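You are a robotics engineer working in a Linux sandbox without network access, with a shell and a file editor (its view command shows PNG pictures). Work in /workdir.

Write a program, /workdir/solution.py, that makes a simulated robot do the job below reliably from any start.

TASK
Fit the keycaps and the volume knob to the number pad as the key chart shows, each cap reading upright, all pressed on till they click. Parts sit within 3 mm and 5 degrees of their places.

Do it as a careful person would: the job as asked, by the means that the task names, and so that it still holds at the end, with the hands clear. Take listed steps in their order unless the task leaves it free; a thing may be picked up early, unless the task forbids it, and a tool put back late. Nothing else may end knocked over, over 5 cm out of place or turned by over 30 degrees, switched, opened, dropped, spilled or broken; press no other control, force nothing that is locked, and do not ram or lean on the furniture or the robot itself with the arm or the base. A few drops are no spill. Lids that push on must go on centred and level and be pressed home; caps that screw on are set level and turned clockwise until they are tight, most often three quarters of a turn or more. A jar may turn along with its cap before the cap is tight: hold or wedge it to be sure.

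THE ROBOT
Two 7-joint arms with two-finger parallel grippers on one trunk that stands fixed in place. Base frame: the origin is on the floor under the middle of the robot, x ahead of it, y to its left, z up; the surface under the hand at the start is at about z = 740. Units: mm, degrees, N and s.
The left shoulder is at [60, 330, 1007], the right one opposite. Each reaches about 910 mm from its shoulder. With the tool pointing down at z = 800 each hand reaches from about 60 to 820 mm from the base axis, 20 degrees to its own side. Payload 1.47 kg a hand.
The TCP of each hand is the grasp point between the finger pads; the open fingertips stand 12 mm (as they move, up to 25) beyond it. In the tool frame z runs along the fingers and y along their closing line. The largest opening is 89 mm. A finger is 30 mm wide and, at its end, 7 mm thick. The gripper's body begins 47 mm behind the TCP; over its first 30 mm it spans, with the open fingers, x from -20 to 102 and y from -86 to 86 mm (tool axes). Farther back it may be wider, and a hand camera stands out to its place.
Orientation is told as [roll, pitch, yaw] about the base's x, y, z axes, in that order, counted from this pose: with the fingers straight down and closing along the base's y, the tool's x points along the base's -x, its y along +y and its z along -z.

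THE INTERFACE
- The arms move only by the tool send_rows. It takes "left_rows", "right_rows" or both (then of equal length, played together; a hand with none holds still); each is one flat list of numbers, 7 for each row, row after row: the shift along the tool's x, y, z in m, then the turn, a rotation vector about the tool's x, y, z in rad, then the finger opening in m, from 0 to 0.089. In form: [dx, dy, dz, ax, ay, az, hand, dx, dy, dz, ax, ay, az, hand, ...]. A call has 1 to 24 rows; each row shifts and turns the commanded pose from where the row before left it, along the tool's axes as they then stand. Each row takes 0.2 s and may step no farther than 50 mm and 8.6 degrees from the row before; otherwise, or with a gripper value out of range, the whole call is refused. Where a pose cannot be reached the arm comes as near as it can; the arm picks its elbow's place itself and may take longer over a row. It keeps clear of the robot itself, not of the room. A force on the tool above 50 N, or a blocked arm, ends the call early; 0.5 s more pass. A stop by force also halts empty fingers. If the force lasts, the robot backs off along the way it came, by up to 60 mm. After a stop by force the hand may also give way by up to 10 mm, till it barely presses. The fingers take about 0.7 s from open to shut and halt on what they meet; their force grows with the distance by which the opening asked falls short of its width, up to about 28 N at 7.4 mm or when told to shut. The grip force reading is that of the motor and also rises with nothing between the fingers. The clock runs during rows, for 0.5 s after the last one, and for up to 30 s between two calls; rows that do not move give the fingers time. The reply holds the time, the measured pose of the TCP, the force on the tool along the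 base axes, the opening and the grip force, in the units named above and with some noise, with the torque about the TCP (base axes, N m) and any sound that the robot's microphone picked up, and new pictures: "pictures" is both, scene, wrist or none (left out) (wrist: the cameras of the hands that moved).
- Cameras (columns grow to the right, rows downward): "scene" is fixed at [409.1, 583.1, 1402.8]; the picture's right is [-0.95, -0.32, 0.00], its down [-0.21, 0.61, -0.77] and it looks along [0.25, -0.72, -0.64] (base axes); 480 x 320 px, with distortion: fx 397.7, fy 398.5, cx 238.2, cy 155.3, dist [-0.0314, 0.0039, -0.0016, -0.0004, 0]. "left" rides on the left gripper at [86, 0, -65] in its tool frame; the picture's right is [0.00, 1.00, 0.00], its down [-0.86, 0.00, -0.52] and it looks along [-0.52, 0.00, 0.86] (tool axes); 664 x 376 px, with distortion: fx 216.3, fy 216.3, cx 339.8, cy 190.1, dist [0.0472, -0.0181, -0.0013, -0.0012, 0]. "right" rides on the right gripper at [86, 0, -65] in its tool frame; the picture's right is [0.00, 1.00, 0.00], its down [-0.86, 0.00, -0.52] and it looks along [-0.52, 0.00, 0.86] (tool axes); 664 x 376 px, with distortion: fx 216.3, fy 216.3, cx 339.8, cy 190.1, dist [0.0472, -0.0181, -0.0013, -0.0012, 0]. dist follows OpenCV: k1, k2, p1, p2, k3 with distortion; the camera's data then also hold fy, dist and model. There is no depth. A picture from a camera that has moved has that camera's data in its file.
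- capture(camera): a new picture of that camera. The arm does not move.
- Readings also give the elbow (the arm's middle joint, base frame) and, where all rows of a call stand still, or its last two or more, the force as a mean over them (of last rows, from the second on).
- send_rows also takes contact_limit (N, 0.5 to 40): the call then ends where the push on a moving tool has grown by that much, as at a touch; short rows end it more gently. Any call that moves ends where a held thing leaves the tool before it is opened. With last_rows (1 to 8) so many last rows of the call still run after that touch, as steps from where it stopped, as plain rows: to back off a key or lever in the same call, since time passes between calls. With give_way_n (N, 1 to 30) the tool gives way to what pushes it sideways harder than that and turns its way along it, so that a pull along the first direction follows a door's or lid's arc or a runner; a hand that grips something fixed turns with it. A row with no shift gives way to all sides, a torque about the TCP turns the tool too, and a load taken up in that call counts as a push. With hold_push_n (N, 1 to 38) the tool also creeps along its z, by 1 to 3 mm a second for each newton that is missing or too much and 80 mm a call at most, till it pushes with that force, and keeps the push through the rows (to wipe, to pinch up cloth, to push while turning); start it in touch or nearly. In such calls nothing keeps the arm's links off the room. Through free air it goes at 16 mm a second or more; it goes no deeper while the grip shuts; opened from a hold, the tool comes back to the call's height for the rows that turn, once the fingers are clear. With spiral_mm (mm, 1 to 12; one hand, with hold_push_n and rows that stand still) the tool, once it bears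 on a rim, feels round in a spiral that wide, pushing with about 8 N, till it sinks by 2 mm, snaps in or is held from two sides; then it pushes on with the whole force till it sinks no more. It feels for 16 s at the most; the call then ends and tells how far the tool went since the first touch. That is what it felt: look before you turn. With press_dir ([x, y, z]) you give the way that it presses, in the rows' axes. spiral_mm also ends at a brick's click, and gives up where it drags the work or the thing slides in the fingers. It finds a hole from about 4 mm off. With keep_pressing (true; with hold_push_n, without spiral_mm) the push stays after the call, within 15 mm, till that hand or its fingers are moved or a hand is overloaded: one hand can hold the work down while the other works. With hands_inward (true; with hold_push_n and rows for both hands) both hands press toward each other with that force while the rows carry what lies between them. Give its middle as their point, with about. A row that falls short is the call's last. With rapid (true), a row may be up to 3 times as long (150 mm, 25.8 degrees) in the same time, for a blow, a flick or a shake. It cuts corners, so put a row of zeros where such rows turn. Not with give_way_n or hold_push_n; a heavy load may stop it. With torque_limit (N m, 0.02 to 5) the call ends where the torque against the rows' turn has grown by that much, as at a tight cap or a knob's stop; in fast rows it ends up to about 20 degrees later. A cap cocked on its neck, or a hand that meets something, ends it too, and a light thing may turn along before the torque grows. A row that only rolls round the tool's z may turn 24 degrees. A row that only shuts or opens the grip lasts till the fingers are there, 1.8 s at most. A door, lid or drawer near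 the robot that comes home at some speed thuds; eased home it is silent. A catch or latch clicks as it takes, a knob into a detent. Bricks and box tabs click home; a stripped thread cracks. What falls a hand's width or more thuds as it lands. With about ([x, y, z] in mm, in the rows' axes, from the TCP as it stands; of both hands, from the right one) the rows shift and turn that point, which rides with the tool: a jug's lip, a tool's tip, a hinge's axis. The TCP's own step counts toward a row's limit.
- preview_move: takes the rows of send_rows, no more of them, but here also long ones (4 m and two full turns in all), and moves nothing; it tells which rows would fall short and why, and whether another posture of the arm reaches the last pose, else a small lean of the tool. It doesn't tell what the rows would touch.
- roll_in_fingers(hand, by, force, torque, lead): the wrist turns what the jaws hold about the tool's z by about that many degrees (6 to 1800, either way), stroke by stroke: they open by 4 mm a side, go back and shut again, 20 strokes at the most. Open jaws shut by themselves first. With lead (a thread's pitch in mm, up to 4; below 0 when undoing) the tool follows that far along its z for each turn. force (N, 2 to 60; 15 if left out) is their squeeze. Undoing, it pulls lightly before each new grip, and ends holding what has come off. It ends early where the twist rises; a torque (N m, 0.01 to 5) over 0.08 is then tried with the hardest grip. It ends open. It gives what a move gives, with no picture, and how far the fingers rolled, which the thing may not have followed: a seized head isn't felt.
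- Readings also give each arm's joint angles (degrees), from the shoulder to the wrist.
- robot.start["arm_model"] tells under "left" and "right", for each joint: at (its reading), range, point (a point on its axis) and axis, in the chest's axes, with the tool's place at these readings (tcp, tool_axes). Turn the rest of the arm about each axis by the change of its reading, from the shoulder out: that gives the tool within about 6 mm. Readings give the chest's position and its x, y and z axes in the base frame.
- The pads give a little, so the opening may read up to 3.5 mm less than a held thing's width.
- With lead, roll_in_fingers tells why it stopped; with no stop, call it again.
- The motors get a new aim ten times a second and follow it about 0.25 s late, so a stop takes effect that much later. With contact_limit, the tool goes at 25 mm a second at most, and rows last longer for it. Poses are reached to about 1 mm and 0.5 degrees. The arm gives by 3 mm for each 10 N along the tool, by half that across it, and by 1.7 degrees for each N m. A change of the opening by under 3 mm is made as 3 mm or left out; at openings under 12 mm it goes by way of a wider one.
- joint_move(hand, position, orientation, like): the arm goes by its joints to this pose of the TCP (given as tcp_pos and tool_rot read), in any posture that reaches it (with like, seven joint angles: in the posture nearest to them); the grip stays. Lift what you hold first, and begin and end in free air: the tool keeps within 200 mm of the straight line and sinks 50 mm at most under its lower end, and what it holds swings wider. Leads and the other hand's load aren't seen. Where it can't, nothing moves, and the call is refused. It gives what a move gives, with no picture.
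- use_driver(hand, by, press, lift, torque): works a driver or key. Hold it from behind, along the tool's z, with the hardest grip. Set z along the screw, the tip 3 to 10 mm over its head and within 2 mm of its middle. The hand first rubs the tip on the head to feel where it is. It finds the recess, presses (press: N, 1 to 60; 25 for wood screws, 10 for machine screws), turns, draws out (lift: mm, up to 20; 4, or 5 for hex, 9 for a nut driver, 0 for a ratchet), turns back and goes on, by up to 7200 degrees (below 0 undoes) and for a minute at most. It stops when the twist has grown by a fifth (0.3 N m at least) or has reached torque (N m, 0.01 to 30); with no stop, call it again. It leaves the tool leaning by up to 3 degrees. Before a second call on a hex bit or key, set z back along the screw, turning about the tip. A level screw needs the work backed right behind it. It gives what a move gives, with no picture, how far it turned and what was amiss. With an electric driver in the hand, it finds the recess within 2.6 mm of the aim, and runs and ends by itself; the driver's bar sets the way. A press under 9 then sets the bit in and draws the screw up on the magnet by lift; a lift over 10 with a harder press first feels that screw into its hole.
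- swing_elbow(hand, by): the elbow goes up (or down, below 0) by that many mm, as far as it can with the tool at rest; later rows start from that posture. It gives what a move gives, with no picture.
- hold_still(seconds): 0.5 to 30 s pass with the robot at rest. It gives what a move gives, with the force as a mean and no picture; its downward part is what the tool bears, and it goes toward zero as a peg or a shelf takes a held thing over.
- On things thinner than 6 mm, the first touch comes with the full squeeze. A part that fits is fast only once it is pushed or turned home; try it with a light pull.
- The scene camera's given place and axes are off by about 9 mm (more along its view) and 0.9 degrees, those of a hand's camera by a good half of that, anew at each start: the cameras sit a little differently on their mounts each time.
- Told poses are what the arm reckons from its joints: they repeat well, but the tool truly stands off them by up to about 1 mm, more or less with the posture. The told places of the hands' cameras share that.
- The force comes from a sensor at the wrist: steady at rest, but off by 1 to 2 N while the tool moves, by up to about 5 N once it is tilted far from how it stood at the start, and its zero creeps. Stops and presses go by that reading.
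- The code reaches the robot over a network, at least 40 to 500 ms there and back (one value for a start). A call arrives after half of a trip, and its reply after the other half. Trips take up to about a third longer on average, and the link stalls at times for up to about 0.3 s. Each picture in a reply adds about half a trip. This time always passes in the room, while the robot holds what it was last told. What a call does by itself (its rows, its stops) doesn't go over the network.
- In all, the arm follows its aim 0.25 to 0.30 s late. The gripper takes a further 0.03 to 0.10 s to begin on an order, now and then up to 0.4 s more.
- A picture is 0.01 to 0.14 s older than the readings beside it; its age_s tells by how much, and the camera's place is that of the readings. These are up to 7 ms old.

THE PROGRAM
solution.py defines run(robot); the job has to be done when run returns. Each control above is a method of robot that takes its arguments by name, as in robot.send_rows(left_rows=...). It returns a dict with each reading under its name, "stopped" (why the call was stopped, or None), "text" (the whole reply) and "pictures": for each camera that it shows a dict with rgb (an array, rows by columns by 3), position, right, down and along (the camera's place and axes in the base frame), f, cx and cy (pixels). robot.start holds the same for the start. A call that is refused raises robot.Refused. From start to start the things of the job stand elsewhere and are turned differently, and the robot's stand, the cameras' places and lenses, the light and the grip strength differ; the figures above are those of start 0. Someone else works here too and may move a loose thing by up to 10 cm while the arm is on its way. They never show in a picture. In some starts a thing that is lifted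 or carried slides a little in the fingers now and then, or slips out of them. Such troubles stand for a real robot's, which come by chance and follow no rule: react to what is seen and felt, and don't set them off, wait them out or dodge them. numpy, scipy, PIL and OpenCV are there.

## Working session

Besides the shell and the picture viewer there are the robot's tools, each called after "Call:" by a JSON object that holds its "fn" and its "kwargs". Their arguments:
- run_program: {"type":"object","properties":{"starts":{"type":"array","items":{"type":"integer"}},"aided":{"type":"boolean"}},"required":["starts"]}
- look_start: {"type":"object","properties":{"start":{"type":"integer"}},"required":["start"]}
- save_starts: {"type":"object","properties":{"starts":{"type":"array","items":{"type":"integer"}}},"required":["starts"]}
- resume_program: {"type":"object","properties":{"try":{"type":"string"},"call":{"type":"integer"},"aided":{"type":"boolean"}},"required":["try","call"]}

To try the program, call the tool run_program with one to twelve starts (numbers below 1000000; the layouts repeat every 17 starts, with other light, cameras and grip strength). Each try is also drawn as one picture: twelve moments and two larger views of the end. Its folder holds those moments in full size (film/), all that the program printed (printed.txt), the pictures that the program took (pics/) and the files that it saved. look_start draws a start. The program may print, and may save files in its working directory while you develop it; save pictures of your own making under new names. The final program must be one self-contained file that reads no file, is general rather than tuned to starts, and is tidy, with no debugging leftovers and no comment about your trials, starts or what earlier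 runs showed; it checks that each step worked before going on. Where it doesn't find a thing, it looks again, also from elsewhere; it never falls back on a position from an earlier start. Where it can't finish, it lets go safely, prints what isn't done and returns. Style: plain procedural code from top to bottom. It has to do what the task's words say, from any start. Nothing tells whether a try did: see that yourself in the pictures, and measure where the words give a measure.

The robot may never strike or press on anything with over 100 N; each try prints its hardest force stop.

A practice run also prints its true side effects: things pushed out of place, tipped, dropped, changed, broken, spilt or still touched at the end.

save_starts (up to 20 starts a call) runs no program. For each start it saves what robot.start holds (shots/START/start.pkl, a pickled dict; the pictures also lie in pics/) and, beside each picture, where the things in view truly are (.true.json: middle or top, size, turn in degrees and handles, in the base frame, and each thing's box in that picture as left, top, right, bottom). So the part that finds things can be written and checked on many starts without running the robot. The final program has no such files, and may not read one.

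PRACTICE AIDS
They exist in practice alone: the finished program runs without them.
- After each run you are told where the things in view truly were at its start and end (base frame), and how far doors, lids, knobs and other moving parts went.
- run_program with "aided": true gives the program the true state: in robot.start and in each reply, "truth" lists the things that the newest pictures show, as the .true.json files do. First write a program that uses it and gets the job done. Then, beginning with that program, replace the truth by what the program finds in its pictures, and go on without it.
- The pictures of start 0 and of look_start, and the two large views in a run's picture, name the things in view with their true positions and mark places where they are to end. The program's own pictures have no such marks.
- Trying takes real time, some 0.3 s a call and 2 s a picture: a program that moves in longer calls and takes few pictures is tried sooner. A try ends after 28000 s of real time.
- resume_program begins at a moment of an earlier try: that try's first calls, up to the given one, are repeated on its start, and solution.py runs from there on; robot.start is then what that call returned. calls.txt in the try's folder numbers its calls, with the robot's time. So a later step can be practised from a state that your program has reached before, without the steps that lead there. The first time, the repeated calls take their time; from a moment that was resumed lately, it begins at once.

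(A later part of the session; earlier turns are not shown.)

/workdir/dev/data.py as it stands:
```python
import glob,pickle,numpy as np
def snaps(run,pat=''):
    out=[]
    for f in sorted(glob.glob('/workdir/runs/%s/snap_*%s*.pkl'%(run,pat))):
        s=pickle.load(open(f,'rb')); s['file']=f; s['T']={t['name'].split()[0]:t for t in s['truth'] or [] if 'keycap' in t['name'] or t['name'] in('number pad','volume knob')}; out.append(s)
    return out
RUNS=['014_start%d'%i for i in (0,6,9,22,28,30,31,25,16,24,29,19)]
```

```bash
cd /workdir && cat src/c_vision.py
```

```text
# ---------------------------------------------------------------- pictures

def mounted(picture, mount):
    """The camera of a picture, corrected by how it sits on its mount (a shift and a turn in its own axes)."""
    told = np.array([picture["right"], picture["down"], picture["along"]]).T
    return SimpleNamespace(
        picture=picture, at=picture["position"] + told @ mount[:3],
        axes=told @ Rotation.from_rotvec(np.radians(mount[3:])).as_matrix(), dist=np.array(picture["dist"], float),
        lens=np.array([[picture["f"], 0, picture["cx"]], [0, picture["fy"], picture["cy"]], [0, 0, 1]]))


def project(view, points):
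    local = (np.asarray(points, float) - view.at) @ view.axes
    depth = np.maximum(local[..., 2], 0.3 * np.linalg.norm(local, axis=-1))
    x, y = local[..., 0] / depth, local[..., 1] / depth
    k1, k2, p1, p2, k3 = view.dist
    r2 = np.minimum(x * x + y * y, 3.6)
    gain = 1 + r2 * (k1 + r2 * (k2 + r2 * k3))
    bent = np.stack([x * gain + 2 * p1 * x * y + p2 * (r2 + 2 * x * x),
                     y * gain + p1 * (r2 + 2 * y * y) + 2 * p2 * x * y], -1)
    return bent * view.lens.diagonal()[:2] + view.lens[:2, 2]


def slide_to(view, points, z):
    """The points moved along their lines of sight to the height z."""
    rays = np.asarray(points, float) - view.at
    return view.at + rays * (z - view.at[2]) / rays[..., 2:]


def cast(view, pixels, z):
    flat = cv2.undistortPoints(np.reshape(pixels, (-1, 1, 2)).astype(float), view.lens, view.dist)[:, 0]
    return slide_to(view, view.at + np.c_[flat, np.ones(len(flat))] @ view.axes.T, z)


def framed(view, pixels, margin, last_row=None):
    rows, columns = view.grey.shape
    return np.all((pixels > margin) & (pixels < np.array([columns, last_row or rows]) - margin), axis=-1)


def sample(image, pixels):
    return cv2.remap(image, pixels.astype(np.float32), None, cv2.INTER_CUBIC, borderMode=cv2.BORDER_REPLICATE)


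def grid(centre, axes, half, scale=SCALE):
    across, down = (np.arange(-round(h * scale), round(h * scale) + 1) / scale for h in half)
    return centre + across[None, :, None] * axes[:, 0] - down[:, None, None] * axes[:, 1]


def tints(picture):
    """Blueness, greenness and lightness of each pixel, as logarithms so that shadows change only the last."""
    red, green, blue = np.moveaxis(np.log(cv2.GaussianBlur(picture["rgb"].astype(np.float32), (0, 0), 0.8) + 4), 2, 0)
    return np.dstack([blue - red, green - (red + blue) / 2, (red + green + blue) / 3])


def develop(hand, picture):
    """A view: the camera, the picture in grey, its tints against the table's, and the map cells that it shows."""
    view = mounted(picture, W.mount[hand])
    view.grey, view.tint = picture["rgb"].astype(np.float32).mean(axis=2), tints(picture)
    spread = view.tint[:CLEAR_ROWS:3, ::3].reshape(-1, 3)
    unlike = np.abs(spread[:, 0] - W.table_blue[hand])
    view.tint -= np.median(spread[unlike <= max(0.1, np.percentile(unlike, 2))], axis=0)
    pixels = project(view, np.dstack([CELLS, np.full(CELLS.shape[:2], W.table + 6)]))
    steep = np.linalg.norm(CELLS - view.at[:2], axis=-1) < 1.4 * (view.at[2] - W.table)
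    view.seen = steep & framed(view, pixels, 2, CLEAR_ROWS)
    blueness, greenness, lightness = np.moveaxis(sample(view.tint, pixels), 2, 0)
    view.filled = view.seen & ((blueness < -0.14) | (greenness > 0.09))
    view.white = view.filled & (lightness > -0.15) & (greenness < 0.02)
    return view


# ---------------------------------------------------------------- legends

def half_size(pattern):
    return (np.array(pattern.shape[::-1]) - 1) / 2 / SCALE


def settle(view, name, top, axes):
    """Shift, turn and scale a pattern till it fits best, whatever the shading and the blur.

    The top stays at the given height; "rise" tells how much higher the pattern's size in the picture puts it.
    """
    pattern, level = PATTERNS[name], top[2]
    half = half_size(pattern)
    x, y, _ = np.moveaxis(grid(np.zeros(3), np.eye(3), half), 2, 0)
    soft = cv2.GaussianBlur(pattern, (0, 0), 0.7)
    dy, dx = np.gradient(soft, -1 / SCALE, 1 / SCALE)
    window = np.clip(0.3 + 0.5 * np.minimum(half[0] - abs(x), half[1] - abs(y)), 0, 1).ravel()
    terms = [soft, -dx, -dy, y * dx - x * dy, -x * dx - y * dy, pattern - soft, x ** 0, x, y, x * x, x * y, y * y]
    basis = np.dstack(terms).reshape(-1, len(terms)) * window[:, None]
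    solver, limits = np.linalg.pinv(basis), np.array([0.6, 0.6, 0.08, 0.02])
    for _ in range(8):
        patch = sample(view.grey, project(view, grid(top, axes, half))).ravel() * window
        weights = solver @ patch
        if weights[0] < 0.01 or not framed(view, project(view, top), 4):
            return SimpleNamespace(name=name, top=top, yaw=yaw_of(axes), rise=0.0, score=0.0)
        step = np.clip(weights[1:5] / weights[0], -limits, limits)
        top = view.at + (top + axes[:, :2] @ step[:2] - view.at) / (1 + step[3])
        axes = axes @ turn_z(np.degrees(step[2]))
    shading = basis[:, 6:] @ np.linalg.lstsq(basis[:, 6:], patch, rcond=None)[0]
    unexplained = np.sum((patch - basis @ weights) ** 2) / np.sum((patch - shading) ** 2)
    return SimpleNamespace(name=name, top=slide_to(view, top, level), yaw=yaw_of(axes), rise=top[2] - level,
                           score=np.sqrt(max(0.0, 1 - unexplained)))


def match(view, names, centre, reach, yaws, plane=np.eye(3), scale=SCALE):
    """The one of the named patterns (all of one size) that fits best within reach of the centre."""
    half = half_size(PATTERNS[names[0]])
    size = tuple(2 * round(h * scale) + 1 for h in half)
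    patterns = {name: cv2.resize(PATTERNS[name], size, interpolation=cv2.INTER_AREA) for name in names}
    guesses = []
    for yaw in yaws:
        axes = turn_z(yaw) @ plane
        pixels = project(view, grid(centre, axes, half + round(reach), scale))
        patch, inside = sample(view.grey, pixels), framed(view, pixels, 1)
        for name in names:
            scores = cv2.matchTemplate(patch, patterns[name], cv2.TM_CCOEFF_NORMED)
            rows, columns = scores.shape
            scores *= inside[size[1] // 2:, size[0] // 2:][:rows, :columns]
            _, score, _, (column, row) = cv2.minMaxLoc(scores)
            shift = np.array([column - columns // 2, rows // 2 - row, 0]) / scale
            guesses.append((score, name, centre + axes @ shift, axes))
    guesses.sort(key=lambda guess: -guess[0])
    return max((settle(view, *guess[1:]) for guess in guesses[:8]), key=lambda found: found.score)


def find_knob(view, top, reach):
    """The knob within reach of where its top is thought to be: a yellow patch of the knob's outline."""
    yellow = (view.tint[..., 0] < -0.65) & (view.tint[..., 1] > 0.06)
    count, labels, stats, centres = cv2.connectedComponentsWithStats(yellow.astype(np.uint8))
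    best = SimpleNamespace(name="knob", top=top, yaw=0.0, score=0.0)
    width, _, height = SIZES["knob"]
    for i in np.flatnonzero(stats[1:, cv2.CC_STAT_AREA] > 80) + 1:
        patch = ndimage.binary_fill_holes(labels == i)
        found = cast(view, centres[i], top[2] - height / 2)[0] + UP * height / 2
        if apart(found, top) < reach:
            rims = [found + turn_z(a) @ [width / 2, 0, z] for a in range(0, 360, 15) for z in (0, -height)]
            outline = np.zeros(patch.shape, np.uint8)
            cv2.fillConvexPoly(outline, cv2.convexHull(np.int32(16 * project(view, rims))), 1, shift=4)
            score = 2 * np.sum(patch & (outline > 0)) / (patch.sum() + outline.sum())
            if score > best.score:
                best = SimpleNamespace(name="knob", top=found, yaw=0.0, score=score)
    return best


def read_part(view, blob):
    """The upright part that a blob on the table is, or None."""
    reach = max(6.0, blob.length / 2 - 4)
    knob = find_knob(view, over_table(blob.centre, SIZES["knob"][2]), reach + 4)
    if knob.score > 0.8:
        return knob
    cap = match(view, CAPS, over_table(blob.centre, SIZES["7"][2]), reach, range(0, 360, 10))
    return cap if cap.score > 0.9 else None


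# ---------------------------------------------------------------- the table

def cells_under(points):
    """The map cells within the outline of some points."""
    corners = (np.asarray(points)[:, 1::-1] - [YS[0], XS[0]]) / CELL
    mask = np.zeros(CELLS.shape[:2], np.uint8)
    cv2.fillConvexPoly(mask, cv2.convexHull(np.int32(16 * corners)), 1, shift=4)
    return mask > 0


def cells_hidden(view, corners):
    return cells_under(slide_to(view, corners, W.table + 6))


def pad_cells(view):
    if W.pad is None:
        return np.zeros(CELLS.shape[:2], bool)
    corners = box_corners(on_pad((0, 0), PAD_SIZE[2]), W.pad[2], np.add(PAD_SIZE, (6, 6, 0)))
    for name in W.fitted | W.unpressed:
        corners = np.vstack([corners, box_corners(home_of(name), W.pad[2], np.add(SIZES[name], (4, 4, 0)))])
    return cells_hidden(view, corners)


def find_charts(views):
    """Trace the foot of the tall white boards that lean back at the far side of the table."""
    foot = np.full(len(YS), XS[-1])
    for view in views:
        filled = view.filled & ~pad_cells(view) & (CELLS[..., 0] > 620)
        white = ndimage.binary_opening(ndimage.binary_closing(view.white & filled, np.ones((5, 5))), np.ones((3, 3)))
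        labels, _ = ndimage.label(white)
        board = (np.bincount(labels.ravel()) * CELL ** 2 > 7000)[labels] & white
        board = ndimage.binary_dilation(board, iterations=45, mask=ndimage.binary_opening(filled, np.ones((3, 3))))
        foot = np.minimum(foot, np.where(board.any(axis=0), XS[board.argmax(axis=0)], XS[-1]))
    W.chart_foot = ndimage.grey_opening(ndimage.grey_closing(foot, 25), 25)


def find_blobs(view):
    """The things of about a part's size that a view shows whole on the table."""
    loose = view.filled & ~pad_cells(view) & (CELLS[..., 0] < W.chart_foot - 1)
    labels, count = ndimage.label(ndimage.binary_opening(loose, np.ones((3, 3))))
    areas = np.bincount(labels.ravel()) * CELL ** 2
    cut = np.unique(labels[~ndimage.binary_erosion(view.seen, iterations=2)])
    blobs = []
    for i in range(1, count + 1):
        if 120 < areas[i] < 2600 and i not in cut:
            cells = CELLS[labels == i]
            _, (length, width), yaw = cv2.minAreaRect(cells.astype(np.float32))
            blobs.append(SimpleNamespace(centre=cells.mean(axis=0), length=max(length, width) + CELL,
                                         width=min(length, width) + CELL, yaw=yaw + 90 * (width > length)))
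    return blobs


def note_table(view):
    """Bring the map of free table and the list of leads (places where a part may lie) up to date."""
    W.free[view.seen] = ~view.filled[view.seen]
    view.blobs = find_blobs(view)
    for blob in view.blobs:
        if all(apart(blob.centre, spot) > 12 for spot in W.dead_ends):
            W.leads = [lead for lead in W.leads if apart(lead, blob.centre) > 14] + [blob.centre]


# ---------------------------------------------------------------- the pad

def search_label(view, centre, reach):
    """The pad's label within reach of the centre, at any turn, and the pad's pose that follows from it."""
    label = match(view, ["label"], over_table(centre, PAD_SIZE[2]), reach, range(0, 360, 6), scale=1.0)
    middle = label.top[:2] - turn_z(label.yaw)[:2, :2] @ LABEL_PLACES["label"]
    return label.score, np.array([*middle, label.yaw])


def track_pad(view, marks_needed):
    """Refine the pad's pose by its label, the fitted caps (these are marks) and the bare red stems."""
    pairs = []
    marks = [(name, LABEL_PLACES[name], PAD_SIZE[2]) for name in ("label start", "label end")]
    marks += [(name, PLACES[name], HOME_HEIGHT) for name in CAPS if name in W.fitted]
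    for name, place, height in marks:
        if framed(view, project(view, on_pad(place, height)), 10):
            found = match(view, [name], on_pad(place, height), 5, [W.pad[2]])
            if found.score > 0.88 and abs(wrap(found.yaw - W.pad[2])) < 7:
                pairs.append((*place, *found.top[:2], 2.0))
    red, green, blue = np.moveaxis(cv2.GaussianBlur(view.picture["rgb"].astype(np.float32), (0, 0), 0.7), 2, 0)
    _, _, stats, centres = cv2.connectedComponentsWithStats(np.uint8(red > 1.6 * np.maximum(green, blue) + 5))
    centres = centres[1:][(stats[1:, cv2.CC_STAT_AREA] > 8) & framed(view, centres[1:], 8)]
    stems = cast(view, centres, W.table + STEM_HEIGHT) if len(centres) else []
    for name in set(CAPS) - W.fitted - W.unpressed - {"0", "Enter"}:
        pairs += [(*PLACES[name], *stem[:2], 1.0) for stem in stems if apart(stem, home_of(name)) < 5]
    if len(pairs) < 2:
        return False
    places, seen, weights = np.hsplit(np.array(pairs), [2, 4])

    def misses(pose):
        return pose[:2] + places @ turn_z(pose[2])[:2, :2].T - seen

    pose = least_squares(lambda pose: np.r_[(weights * misses(pose)).ravel(), (pose - W.pad) * [0.2, 0.2, 0.5]],
                         W.pad, loss="soft_l1", f_scale=0.6).x
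    agreeing = weights[np.linalg.norm(misses(pose), axis=1) < 1.5]
    if agreeing.sum() < max(4, 0.6 * weights.sum()) or np.sum(agreeing > 1) < marks_needed:
        return False
    W.pad = pose
    return True


def fit_mount(hand, sightings):
    """Find how the camera sits on its mount from parts that it saw from several sides; tell whether that worked."""
    tracks, rows = [], []
    for view, part in sightings:
        middle = part.top - UP * (SIZES["knob"][2] / 2 if part.name == "knob" else 0)
        same = [i for i, (name, at) in enumerate(tracks) if name == part.name and apart(at, middle) < 22]
        if not same:
            tracks.append((part.name, middle))
        rows.append((view.picture, same[0] if same else len(tracks) - 1, project(view, middle)))
    if not rows or np.bincount([track for _, track, _ in rows]).max() < 3:
        return False

    def misses(x):
        spots = np.c_[x[6:].reshape(-1, 2), [at[2] for _, at in tracks]]
        return np.ravel([project(mounted(picture, x[:6]), spots[track]) - pixel for picture, track, pixel in rows])

    first = np.r_[np.zeros(6), np.ravel([at[:2] for _, at in tracks])]
    x = least_squares(lambda x: np.r_[misses(x), x[:3] / 10, x[3:6]], first, loss="soft_l1", f_scale=0.7).x
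    if np.percentile(np.abs(misses(x)), 80) > 2.0:
        return False
    W.mount[hand] = x[:6]
    return True
```

```bash
cd /workdir && cat src/d_job.py
```

```text
# ---------------------------------------------------------------- looking

def capture(hand):
    return W.robot.capture(camera=hand)["pictures"][hand]


def look(hand):
    view = develop(hand, capture(hand))
    note_table(view)
    return view


def viewpoint(hand, point, height, yaw, tilt, side=0.0):
    """The reachable pose nearest to the wanted one that has the point in clear view, or None.

    The line of sight is to stand at tilt to the fingers, and side (a tangent) to the picture's middle.
    """
    options = []
    for lean in (0, -15, -30):
        for turn in range(-180, 180, 15):
            axes = tool_axes(yaw + turn, lean)
            for angle in (tilt, 5, 30):
                sight = axes @ [-np.tan(np.radians(angle)), side, 1]
                tcp = point - axes @ CAMERA
                tcp = tcp + sight * (W.table + height + finger_drop(axes) - tcp[2]) / sight[2]
                options.append((abs(turn) / 12 + abs(lean) / 2 + abs(angle - tilt) / 2, len(options), tcp, yaw + turn, lean))
    return next((option[2:] for option in sorted(options) if reachable(hand, *option[2:])), None)


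def look_at(hand, point, height=TRAVEL_HEIGHT, yaw=None, tilt=15.0, side=0.0):
    pose = viewpoint(hand, point, height, W.facing[hand][0] if yaw is None else yaw, tilt, side)
    if pose is None:
        raise RuntimeError(f"the {hand} hand cannot look at {point.round()}")
    travel(hand, *pose)
    return look(hand)


def survey():
    """Sweep the table with both cameras for the pad, the charts and the parts; each time from another place."""
    x = (590, 520, 630, 450)[W.surveys % 4]
    W.surveys += 1
    views = []
    for hand, side in SIDES.items():
        change_to(hand)
        pictures = []
        for y in (386, 226, 66):
            travel(hand, over_table((x, side * y), 190), side * 90)
            pictures.append(capture(hand))
        W.table_blue.setdefault(hand, np.percentile([tints(picture)[:CLEAR_ROWS, :, 0] for picture in pictures], 85))
        views += [develop(hand, picture) for picture in pictures]
    labels = [search_label(view, CELLS[view.seen].mean(axis=0), 230) for view in views]
    score, pad = max(labels, key=lambda label: label[0])
    W.pad_spotted, W.pad_known = score > 0.85, False
    if not W.pad_spotted:
        raise RuntimeError("the pad is not in view")
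    W.pad = pad
    if not W.charts_traced:
        find_charts(views)
        W.charts_traced = True
    W.leads, W.dead_ends = [], []
    for view in views:
        note_table(view)


def find_pad(hand):
    """Look at the whole pad; where it is not as thought, look round for it."""
    W.pad_known = False
    for height, turn in ((95, 0), (170, 0), (95, 60), (170, 150), (95, 90)):
        view = look_at(hand, on_pad((0, 5), PAD_SIZE[2]), height, W.facing[hand][0] + turn, tilt=18)
        W.pad_known = height < 100 and track_pad(view, 1)
        if not W.pad_known:
            score, pad = search_label(view, W.pad, 180)
            if score > 0.87:
                near, W.pad = apart(pad, W.pad) < 30, pad
                W.pad_known = near and height < 100 and track_pad(view, 1)
        if W.pad_known:
            return view
    W.leads, W.pad_spotted = [], False
    raise RuntimeError("the pad is not where it was")


def free_spot(near, room=42.0):
    """The place nearest to the given one that has that much bare table all round."""
    clearance = ndimage.distance_transform_edt(W.free & (CELLS[..., 0] < W.chart_foot - 40)) * CELL
    cost = np.linalg.norm(CELLS - near[:2], axis=-1) + 50 * np.maximum(0, room - clearance)
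    return CELLS.reshape(-1, 2)[cost.argmin()]


def mark_taken(spot):
    W.free[np.linalg.norm(CELLS - spot[:2], axis=-1) < 20] = False


# ---------------------------------------------------------------- getting a hand ready

def change_to(hand):
    if W.hand not in (None, hand):
        park(W.hand)
    W.hand, W.table = hand, W.levels.get(hand, W.table)


def feel_table(hand):
    """Touch the bare table lightly to learn its height as this arm reckons it."""
    yaw = SIDES[hand] * 90
    spot = free_spot(np.array([520, SIDES[hand] * 130]))
    tcp = tcp_for(over_table(spot, 0), yaw, 0, depth=0)
    travel(hand, at_height(tcp, yaw, 0), yaw, opening=0.0)
    touched = not straight(hand, tcp + UP * 9, 5, contact_limit=4) or not straight(hand, tcp - UP * 9, 1, contact_limit=2)
    level = measured(hand)[0][2] - FINGER_LENGTH
    lift(hand)
    if not touched or abs(level - W.table) > 8:
        mark_taken(spot)
        raise RuntimeError("the table's height is not as expected")
    W.table = W.levels[hand] = level


def calibrate(hand):
    """Look at some parts from all sides to learn how the camera sits on its mount."""
    if not W.leads:
        raise RuntimeError("there is no part to calibrate on")
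    handy = sorted(W.leads, key=lambda lead: apart(lead, (500, SIDES[hand] * 160)))
    W.setbacks[hand] = W.setbacks.get(hand, -1) + 1
    point = over_table(handy[W.setbacks[hand] % len(handy)], SIZES["7"][2])
    way = bearing(hand, point, TOOL_DOWN)
    W.opening[hand] = 40.0
    sightings = []
    for turn, height, tilt, side in ((60, 55, 4, 0), (130, 52, 30, 0), (190, 85, 17, 0.35), (250, 52, 12, -0.35), (310, 75, 27, 0)):
        view = look_at(hand, point, height, way + SIDES[hand] * turn, tilt, side)
        parts = [read_part(view, blob) for blob in view.blobs if apart(blob.centre, view.at) < 140]
        sightings += [(view, part) for part in parts if part]
    if not fit_mount(hand, sightings):
        raise RuntimeError(f"the {hand} camera could not be calibrated")
    W.calibrated.add(hand)


def use(hand):
    change_to(hand)
    if hand not in W.levels:
        feel_table(hand)
    if hand not in W.calibrated:
        calibrate(hand)


def best_hand(*points):
    """The hand that stretches least to reach all the points; the working hand stays on while it is about as good."""
    def cost(hand):
        spans = [apart(point, W.shoulder[hand]) for point in points]
        return max(*spans, 640) + 10 * max(0, spans[0] - 760) + 15 * (hand != W.hand)

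    return min(SIDES, key=cost)


# ---------------------------------------------------------------- taking and putting down

def grip_width(name, turn):
    """A part's width between the fingers, with the tool turned by a number of right angles to it."""
    return SIZES[name][0] if name == "knob" else SIZES[name][1 - turn // 90 % 2] - 1.7


def crowding(clutter, top, yaw, width):
    """How many of the given table cells lie where the open fingers come down."""
    along, across = np.abs((clutter - top[:2]) @ turn_z(yaw)[:2, :2]).T
    return np.sum((along < FINGER_HALF_WIDTH + 1) & (across > width / 2) & (across < width / 2 + FINGER_THICKNESS + 6))


def choose_grasp(part, clutter):
    """The best way to take a part: if there is one, a way that also serves to put it on its place."""
    options = []
    for hand in SIDES:
        for turn in range(0, 360, 90):
            width = grip_width(part.name, turn)
            for lean in LEANS:
                serves = can_work(hand, home_of(part.name), W.pad[2] + turn, lean)
                for yaw in part.yaw + turn + np.arange(0, 360, 30 if part.name == "knob" else 360):
                    if can_work(hand, part.top, yaw, lean):
                        cost = (abs(lean) + 3 * (lean > 0) + 2 * (hand != W.hand) + 5 * (width > 30) + 36 * (not serves)
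                                + (abs(wrap(yaw - W.facing[hand][0])) + abs(wrap(W.pad[2] + turn - yaw))) / 200
                                + crowding(clutter, part.top, yaw, width) + 8 * W.setbacks.get((part.name, hand, turn), 0))
                        options.append(SimpleNamespace(name=part.name, hand=hand, turn=turn, yaw=yaw, lean=lean,
                                                       width=width, serves=serves, cost=cost))
    if not options:
        raise RuntimeError(f"no hand reaches the {part.name}")
    return min(options, key=lambda grasp: grasp.cost)


def read_again(view, name, top, yaw, reach=6.0):
    """The part near where it is thought to be, if no other legend or turn of it fits as well; else None."""
    if name == "knob":
        found = find_knob(view, top, reach + 2)
        found.yaw = yaw
        return found if found.score > 0.8 else None
    found = match(view, CAPS, top, reach, yaw + np.arange(0, 360, 90))
    return found if found.name == name and found.score > 0.87 and abs(wrap(found.yaw - yaw)) < 7 else None


def close_on(grasp, top):
    """Come down on a part, shut the fingers on it and lift it."""
    hand, tcp = grasp.hand, tcp_for(top, grasp.yaw, grasp.lean)
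    straight(hand, tcp + UP * 22, 12)
    if not straight(hand, tcp, 4, rest=1, contact_limit=4):
        raise RuntimeError(f"the fingers met something on the way down to the {grasp.name}")
    width = grip(hand, 0.0)
    if abs(width - grasp.width) > 2.5:
        grip(hand, max(width, grasp.width) + 9)
        raise RuntimeError(f"the fingers did not get a proper hold of the {grasp.name}")
    W.held = grasp
    lift(hand)


def pick(grasp, part):
    hand = grasp.hand
    use(hand)
    top = over_table(part.top, part.height)
    travel(hand, at_height(tcp_for(top, grasp.yaw, grasp.lean), grasp.yaw, grasp.lean, part.height + 40),
           grasp.yaw, grasp.lean, grasp.width + 9)
    found = read_again(look(hand), part.name, top, part.yaw)
    if not found:
        raise RuntimeError(f"the {part.name} is no longer where it was")
    key = (part.name, hand, grasp.turn)
    W.setbacks[key] = W.setbacks.get(key, 0) + 1
    close_on(grasp, found.top)
    W.leads = [lead for lead in W.leads if apart(lead, top) > 14]


def check_hold():
    if W.reading[W.hand + "_grip_width"] < 8:
        raise RuntimeError(f"the {W.held.name} has slipped out of the fingers")


def let_go(hand):
    grip(hand, W.reading[hand + "_grip_width"] + 6)
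    W.held = None
    lift(hand)


def set_down(near):
    """Stand the held part on the bare table."""
    grasp, hand = W.held, W.hand
    top = over_table(free_spot(near), SIZES[grasp.name][2])
    yaws = sorted(W.facing[hand][0] + np.arange(-180, 180, 10), key=lambda yaw: abs(yaw - W.facing[hand][0]))
    yaw = next((yaw for yaw in yaws if can_work(hand, top, yaw, grasp.lean)), None)
    mark_taken(top)
    if yaw is None:
        raise RuntimeError(f"the {grasp.name} cannot be put down at {top.round()}")
    tcp = tcp_for(top, yaw, grasp.lean)
    travel(hand, at_height(tcp, yaw, grasp.lean), yaw, grasp.lean)
    if straight(hand, tcp + UP * 8, 5, contact_limit=4):
        straight(hand, tcp - UP * 2.5, 1.5, contact_limit=3)
    check_hold()
    if measured(hand)[0][2] > tcp[2] + 8.5:
        raise RuntimeError(f"something is in the way of the {grasp.name}")
    let_go(hand)
    W.leads.append(top[:2])


# ---------------------------------------------------------------- putting on and pressing

def has_slid(view, top):
    """Whether the held part is seen elsewhere in the fingers than where it was taken."""
    grasp = W.held
    if grasp.name == "knob":
        found = find_knob(view, top, 12)
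        return found.score > 0.7 and apart(found.top, top) > 2.5
    axes = turn_z(W.facing[W.hand][0] - grasp.turn)
    starts = [top + shift * tool_axes(W.facing[W.hand][0])[:, 0] for shift in (0, -2.5, 2.5, -5, 5)]
    found = max((settle(view, grasp.name, start, axes) for start in starts), key=lambda found: found.score)
    return found.score > 0.75 and apart(found.top, top) > 2.0


def put_on():
    """Lower the held part onto its stem and let it drop the last bit, so that the fingers stay above its neighbours."""
    grasp, hand = W.held, W.hand
    for _ in range(4):
        yaw = W.pad[2] + grasp.turn
        if not can_work(hand, home_of(grasp.name), yaw, grasp.lean):
            return
        over = at_height(tcp_for(home_of(grasp.name), yaw, grasp.lean), yaw, grasp.lean)
        travel(hand, over, yaw, grasp.lean)
        view = look(hand)
        check_hold()
        if has_slid(view, measured(hand)[0] - tcp_for(np.zeros(3), yaw, grasp.lean)):
            raise RuntimeError(f"the {grasp.name} has slid in the fingers")
        if not track_pad(view, 0):
            find_pad(hand)
            continue
        W.facing[hand] = (W.pad[2] + grasp.turn, grasp.lean)
        tcp = tcp_for(home_of(grasp.name), *W.facing[hand])
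        straight(hand, tcp + UP * 13, 6, rest=2)
        touched = not straight(hand, tcp + UP * 5, 1, contact_limit=3)
        check_hold()
        if not touched or measured(hand)[0][2] - tcp[2] < (10 if grasp.name == "knob" else 6):
            W.unpressed.add(grasp.name)
            let_go(hand)
            return


def push_down(hand, tcp):
    """Push straight down, harder step by step, till the part clicks. The aim is led so that the arm's give
    drags nothing sideways."""
    straight(hand, tcp + UP * 8, 8, rest=3)
    unloaded = force(hand)
    if straight(hand, tcp - UP * 3, 1, contact_limit=2) or measured(hand)[0][2] > tcp[2] + 4:
        return
    inward = (W.shoulder[hand] - tcp) * [1, 1, 0]
    inward /= np.linalg.norm(inward)
    step, depth, push = 2.5, 0.0, np.zeros(3)
    while not W.clicked and push[2] < 37 and depth < 31:
        straight(hand, W.aim[hand][0] + step * (0.33 * inward - UP) + push * [0.4, 0.4, 0], 2.5, rest=2)
        depth, push = depth + step, force(hand) - unloaded
        step = min(np.clip(min(7, 39 - push[2]) * depth / max(push[2], 1), 0.5, 5), 32 - depth)
    straight(hand, tcp + UP * 2, 5, rest=1)


def press(name):
    """Check that a part sits upright on its place, then press it on with the shut fingers."""
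    hand = best_hand(home_of(name))
    use(hand)
    view = look_at(hand, on_pad(np.multiply(PLACES[name], 0.6), HOME_HEIGHT), 70)
    if not track_pad(view, 1):
        view = find_pad(hand)
    found = read_again(view, name, home_of(name), W.pad[2])
    if not found or apart(found.top, home_of(name)) > 2.5:
        W.unpressed.remove(name)
        W.lost = (name, home_of(name))
        raise RuntimeError(f"the {name} does not sit on its place")
    tries = W.setbacks[name] = W.setbacks.get(name, -1) + 1
    poses = [(abs(lean) + 3 * (lean > 0) + abs(turn) / 60, W.facing[hand][0] + turn, lean)
             for turn in range(-180, 180, 15) for lean in (-6, 6, *LEANS)]
    poses = (pose[1:] for pose in sorted(poses) if can_work(hand, found.top, *pose[1:]))
    yaw, lean = next(poses, (None, None))
    if yaw is None:
        raise RuntimeError(f"no hand can press the {name}")
    tcp = tcp_for(found.top + (0, 1.5, -1.5)[tries % 3] * tool_axes(yaw)[:, 0], yaw, lean, depth=0, overlap=0)
    travel(hand, at_height(tcp, yaw, lean), yaw, lean, opening=0.0)
    W.clicked = False
    try:
        push_down(hand, tcp)
    finally:
        if W.clicked:
            W.unpressed.remove(name)
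            W.fitted.add(name)
    lift(hand)


# ---------------------------------------------------------------- the job

def follow_lead():
    """Look at the nearest place where a part may lie, and take what is there to the pad or toward it."""
    here = W.aim[W.hand][0]
    lead = min(W.leads, key=lambda lead: apart(lead, here) + 1000 * (best_hand(lead, W.pad) != W.hand))
    hand = best_hand(lead, W.pad)
    try:
        use(hand)
        view = look_at(hand, over_table(lead, 6))
    finally:
        W.leads = [other for other in W.leads if apart(other, lead) > 14]
    blob = min(view.blobs, key=lambda blob: apart(blob.centre, lead), default=None)
    if blob is None or apart(blob.centre, lead) > 25:
        return
    part = read_part(view, blob)
    if not part or part.name in W.fitted:
        W.dead_ends.append(blob.centre)
        raise RuntimeError(f"nothing to read at {blob.centre.round()}")
    part.height = SIZES[part.name][2]
    own = cells_hidden(view, box_corners(part.top, part.yaw, np.add(SIZES[part.name], (5, 5, 0))))
    W.leads.append(blob.centre)
    grasp = choose_grasp(part, CELLS[view.filled & ~own])
    pick(grasp, part)
    if grasp.serves:
        put_on()
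    else:
        set_down(np.array([470.0, 0.0]))


def next_step():
    if W.held and W.reading[W.hand + "_grip_width"] < 8:
        W.lost, W.held = (W.held.name, W.aim[W.hand][0]), None
    if W.held:
        set_down(W.aim[W.hand][0] + 0.15 * (W.shoulder[W.hand] - W.aim[W.hand][0]))
    elif W.lost:
        name, point = W.lost
        W.lost = None
        W.opening[W.hand] = 40.0
        look_at(W.hand, over_table(point, 6), 110)
    elif W.unpressed and W.pad_known:
        press(min(W.unpressed))
    elif not W.leads and (W.pad_known or not W.pad_spotted):
        survey()
    elif W.unready:
        use(W.unready.pop())
    elif not W.pad_known:
        use(best_hand(W.pad))
        find_pad(W.hand)
    else:
        follow_lead()


def begin(robot):
    W.robot, W.reading = robot, robot.start
    chest = np.array(robot.start["chest position"])
    W.shoulder = {hand: chest + robot.start["arm_model"][hand]["point"][0] for hand in SIDES}
    W.aim, W.facing, W.opening = {}, {}, {hand: 89.0 for hand in SIDES}
    for hand in SIDES:
        adopt_pose(hand)
    W.hand, W.held, W.lost, W.clicked = None, None, None, False
    W.table, W.levels, W.table_blue = 740.0, {}, {}
    W.mount, W.calibrated = {hand: np.zeros(6) for hand in SIDES}, set()
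    W.chart_foot, W.charts_traced = np.full(len(YS), 700.0), False
    W.free, W.leads, W.dead_ends, W.surveys = np.zeros(CELLS.shape[:2], bool), [], [], 0
    W.pad, W.fitted, W.unpressed, W.setbacks = None, set(), set(), {}
    W.pad_spotted, W.pad_known, W.unready = False, False, list(SIDES)


def run(robot):
    begin(robot)
    W.hand = "right"
    for _ in range(90):
        if len(W.fitted) == len(PLACES) or (W.surveys > 3 and not W.leads):
            break
        try:
            next_step()
        except (RuntimeError, robot.Refused) as trouble:
            print("Trying again:", trouble)
    park(W.hand)
    missing = [name for name in PLACES if name not in W.fitted]
    print("Not done: " + ", ".join(missing) if missing else "All parts are on and have clicked.")
```

```bash
cd /workdir && cat src/z_dev.py dev/lib.py dev/u6.py dev/snapm.py; ls runs | tail -30; ls dev
```

```text
# ================= development block (not in the final file) =================
import pickle as _pickle, traceback as _tb, time as _time
_LOG = open('log.txt', 'w'); _D = SimpleNamespace(n=0, T={}, depth=0)
_NM = dict(zip(PLACES, 'seven eight nine minus four five six plus one two three enter zero point volume'.split()))
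np.set_printoptions(precision=1, suppress=True, linewidth=200)
def _log(*a):
    print('%6.1f' % W.reading['time'] if hasattr(W, 'reading') else '', '  ' * _D.depth, *a, file=_LOG); _LOG.flush()
def _short(v):
    if isinstance(v, SimpleNamespace): return 'view' if hasattr(v, 'picture') else '<' + ' '.join('%s=%s' % (k, _short(x)) for k, x in vars(v).items()) + '>'
    if isinstance(v, np.ndarray): return str(v) if v.size < 10 else 'arr%d' % len(v)
    if isinstance(v, float): return '%.2f' % v
    if isinstance(v, (list, tuple)): return '(' + ','.join(map(_short, v)) + ')' if len(v) < 6 else 'list%d' % len(v)
    return str(v)
def _truth(name):
    t = _D.T.get(_NM[name]); p = _D.T.get('number')
    if not t or not p: return ''
    d = turn_z(-p['yaw'])[:2, :2] @ (np.array(t['centre'][:2]) - p['centre'][:2]) - PLACES[name]
    return 'TRUE %s c%s yaw%.0f tilt%s z%s off%s dyaw%.0f pad%s %.0f' % (name, t['centre'], t['yaw'], t['tilt'], t['foot_top_z'], d, wrap(t['yaw'] - p['yaw']), p['centre'][:2], p['yaw'])
def _wrap(name, enter=True):
    f = globals()[name]
    def g(*a, **k):
        if enter: _log('>' + name, *map(_short, a)); _D.depth += 1
        try: r = f(*a, **k)
        except Exception as e:
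            if not hasattr(e, 'told'): e.told = 1; _log('!!', repr(e)[:300], '' if isinstance(e, RuntimeError) else _tb.format_exc())
            raise
        finally: _D.depth -= enter
        if r is not None or not enter: _log('=' + name, *([] if enter else map(_short, a[1:])), '->', _short(r))
        if name == 'track_pad': _log('   pad', W.pad)
        if name in ('read_again',): _log('  ', _truth(a[1]))
        if name == 'has_slid': _log('  ', _truth(W.held.name))
        if name == 'fit_mount': _log('   mount', W.mount[a[0]])
        if name == 'feel_table': _log('   level %.2f' % W.table)
        if name == 'survey': _log('   pad', W.pad, 'leads', len(W.leads))
        return r
    globals()[name] = g
for _n in 'survey find_pad feel_table calibrate park straighten_arm pick close_on set_down put_on push_down press follow_lead search_lost right_up inspect'.split():
    if _n in globals(): _wrap(_n)
for _n in 'read_part read_again track_pad has_slid choose_grasp fit_mount search_label'.split(): _wrap(_n, False)
_settle = settle
def settle(view, name, top, axes):
    r = _settle(view, name, top, axes)
    if _tb.extract_stack(limit=3)[0].name == 'has_slid': _log('     inhand %.2f' % r.score, r.top, 'rise %.1f yaw %.1f' % (r.rise, r.yaw))
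    return r
class _Proxy:
    def __init__(s, r): s.r = r; s.start = r.start; s.Refused = r.Refused; s.calls = 0
    def __getattr__(s, m):
        def call(**k):
            r = getattr(s.r, m)(**k); s.calls += 1
            for t in r.get('truth') or []: _D.T[t['name'].split()[0]] = t
            if m == 'capture':
                h = k['camera']; _log('#%d pic %03d' % (s.calls, _D.n))
                _pickle.dump({'pic': r['pictures'][h], 'hand': h, 'last': {a: b for a, b in W.reading.items() if a != 'pictures'}, 'truth': r.get('truth'),
                              'W': {a: b for a, b in vars(W).items() if a not in ('robot', 'reading', 'free')}}, open('snap_%03d.pkl' % _D.n, 'wb')); _D.n += 1
            elif m == 'preview_move':
                if 'short' in r['text']: _log('#%d preview' % s.calls, r['text'][:160].replace('\n', ' '))
            else:
                h = k.get('hand') or ('left' if 'left_rows' in k else 'right')
                extra = [l[:120] for l in r['text'].split('\n') if not l.startswith(('time', 'left_', 'right_', 'chest', 'left joints', 'right joints', 'stopped in', 'truth'))]
                _log('#%d' % s.calls, h[0], r[h + '_tcp_pos'], r[h + '_tool_rot'], 'F', r[h + '_contact_force'], 'w', r[h + '_grip_width'], 'J', np.round(r[h + '_joint angles']).astype(int).tolist(), ('STOP ' + r['stopped'][:110]) if r['stopped'] else '', extra or '')
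            return r
        return call
_run = run
def run(robot):
    _run(_Proxy(robot))
    _log('END', len(W.fitted))
import sys,pickle,glob,time,re; sys.path.insert(0,'/workdir/dev')
from data import *
exec(open('/workdir/src/a_head.py').read().replace('@SHEET@',open('/workdir/src/sheet.txt').read())+''.join(open('/workdir/src/%s.py'%f).read() for f in('b_motion','c_vision','d_job')))
np.set_printoptions(precision=1,suppress=True,linewidth=200)
NM=dict(zip('seven eight nine minus four five six plus one two three enter zero point volume'.split(),PLACES)); MN={v:k for k,v in NM.items()}
def fresh():
    W.mount={h:np.zeros(6) for h in SIDES}; W.table=740.; W.table_blue={}; W.pad=None; W.fitted=set(); W.unpressed=set(); W.leads=[]; W.dead_ends=[]
    W.free=np.zeros(CELLS.shape[:2],bool); W.chart_foot=np.full(len(YS),700.)
def blue(S):
    for h in SIDES:
        L=[tints(s['pic'])[:CLEAR_ROWS,:,0] for s in S if s['hand']==h]
        if L: W.table_blue[h]=np.percentile(L,85)
def load(run,n):
    s=pickle.load(open('/workdir/runs/%s/snap_%03d.pkl'%(run,n),'rb')); fresh(); vars(W).update(s['W']); W.reading=s['last']
    s['T']={t['name'].split()[0]:t for t in s['truth'] or []}
    return s,(develop(s['hand'],s['pic']) if s['hand'] in W.table_blue else None)
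def pics(run,after):
    out=[];n=None
    for l in open('/workdir/runs/%s/log.txt'%run):
        m=re.search(r'pic (\d+)',l)
        if m: n=int(m[1])
        if after in l: out.append(n)
    return out
exec(open('/workdir/dev/lib.py').read())
for r in sys.argv[1:]:
    print(r)
    for n in pics(r,'=has_slid'):
        s,v=load(r,n); g=W.held; h=g.hand; yaw,lean=W.facing[h]; F=turn_z(yaw)
        top=measured(h)[0]-tcp_for(np.zeros(3),yaw,lean); t=s['T'][MN[g.name]]; p=s['T']['number']
        track_pad(v,0); told=np.r_[W.pad[:2]-p['centre'][:2],W.table-740]
        true=np.r_[t['centre'][:2],t['centre'][2]+SIZES[g.name][2]/2]+told
        if g.name=='knob': f=find_knob(v,top,12); f.rise=0
        else: f=max((settle(v,g.name,top+k*tool_axes(yaw)[:,0],turn_z(yaw-g.turn)) for k in (0,-2.5,2.5,-5,5)),key=lambda f:f.score)
        print(' ',n,h[0],g.name.ljust(5),'lean',lean,'true',F.T@(true-top),'tilt',t['tilt'],' seen',(F.T@(f.top-top))[:2],'rise %.1f score %.2f'%(f.rise,f.score),'dyaw %.1f'%wrap(f.yaw-yaw+g.turn))
import sys,cv2,numpy as np,pickle
out,cols,sc=sys.argv[1],int(sys.argv[2]),float(sys.argv[3]); fs=sys.argv[4:]
crop=None; gam=0.7
while '=' in fs[0]:
    k,v=fs.pop(0).split('=')
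    if k=='crop': crop=list(map(int,v.split(',')))
    if k=='gam': gam=float(v)
ims=[]
for f in fs:
    im=pickle.load(open(f,'rb'))['pic']['rgb'][...,::-1]
    if crop: im=im[crop[1]:crop[3],crop[0]:crop[2]]
    im=(255*(im/255.)**gam).astype(np.uint8)
    im=cv2.resize(im,None,fx=sc,fy=sc,interpolation=cv2.INTER_CUBIC)
    cv2.putText(im,f.split('/')[-1],(3,12),0,0.4,(0,255,255),1)
    ims.append(im)
while len(ims)%cols: ims.append(ims[0]*0)
cv2.imwrite(out,np.vstack([np.hstack(ims[i:i+cols]) for i in range(0,len(ims),cols)]))
002_start0
004_start10
005_start10
006_start1
007_start1
008_start1
009_start1
010_start18
010_start21
011_start18
012_start18
014_start0
014_start16
014_start19
014_start22
014_start24
014_start25
014_start28
014_start29
014_start30
014_start31
014_start6
014_start9
015_start0
015_start18
015_start21
base0.py
base1.py
cam.py
common.py
data.py
ex1.py
ex10.py
ex2.py
ex3.py
ex4.py
ex5.py
ex6.py
ex7.py
ex8.py
ex9.py
fit1.py
lib.py
match.py
mont.py
motion0.py
mounts0.pkl
mounts1.pkl
mounts2.pkl
rect.py
res.py
show.sh
snapm.py
t1.py
t2.py
t3.py
t4.py
tp1.py
tp2.py
tp3.py
tp4.py
tp5.py
tp6.py
u1.py
u2.py
u3.py
u4.py
u5.py
u6.py
v1.py
v2.py
v3.py
x10.pkl
```

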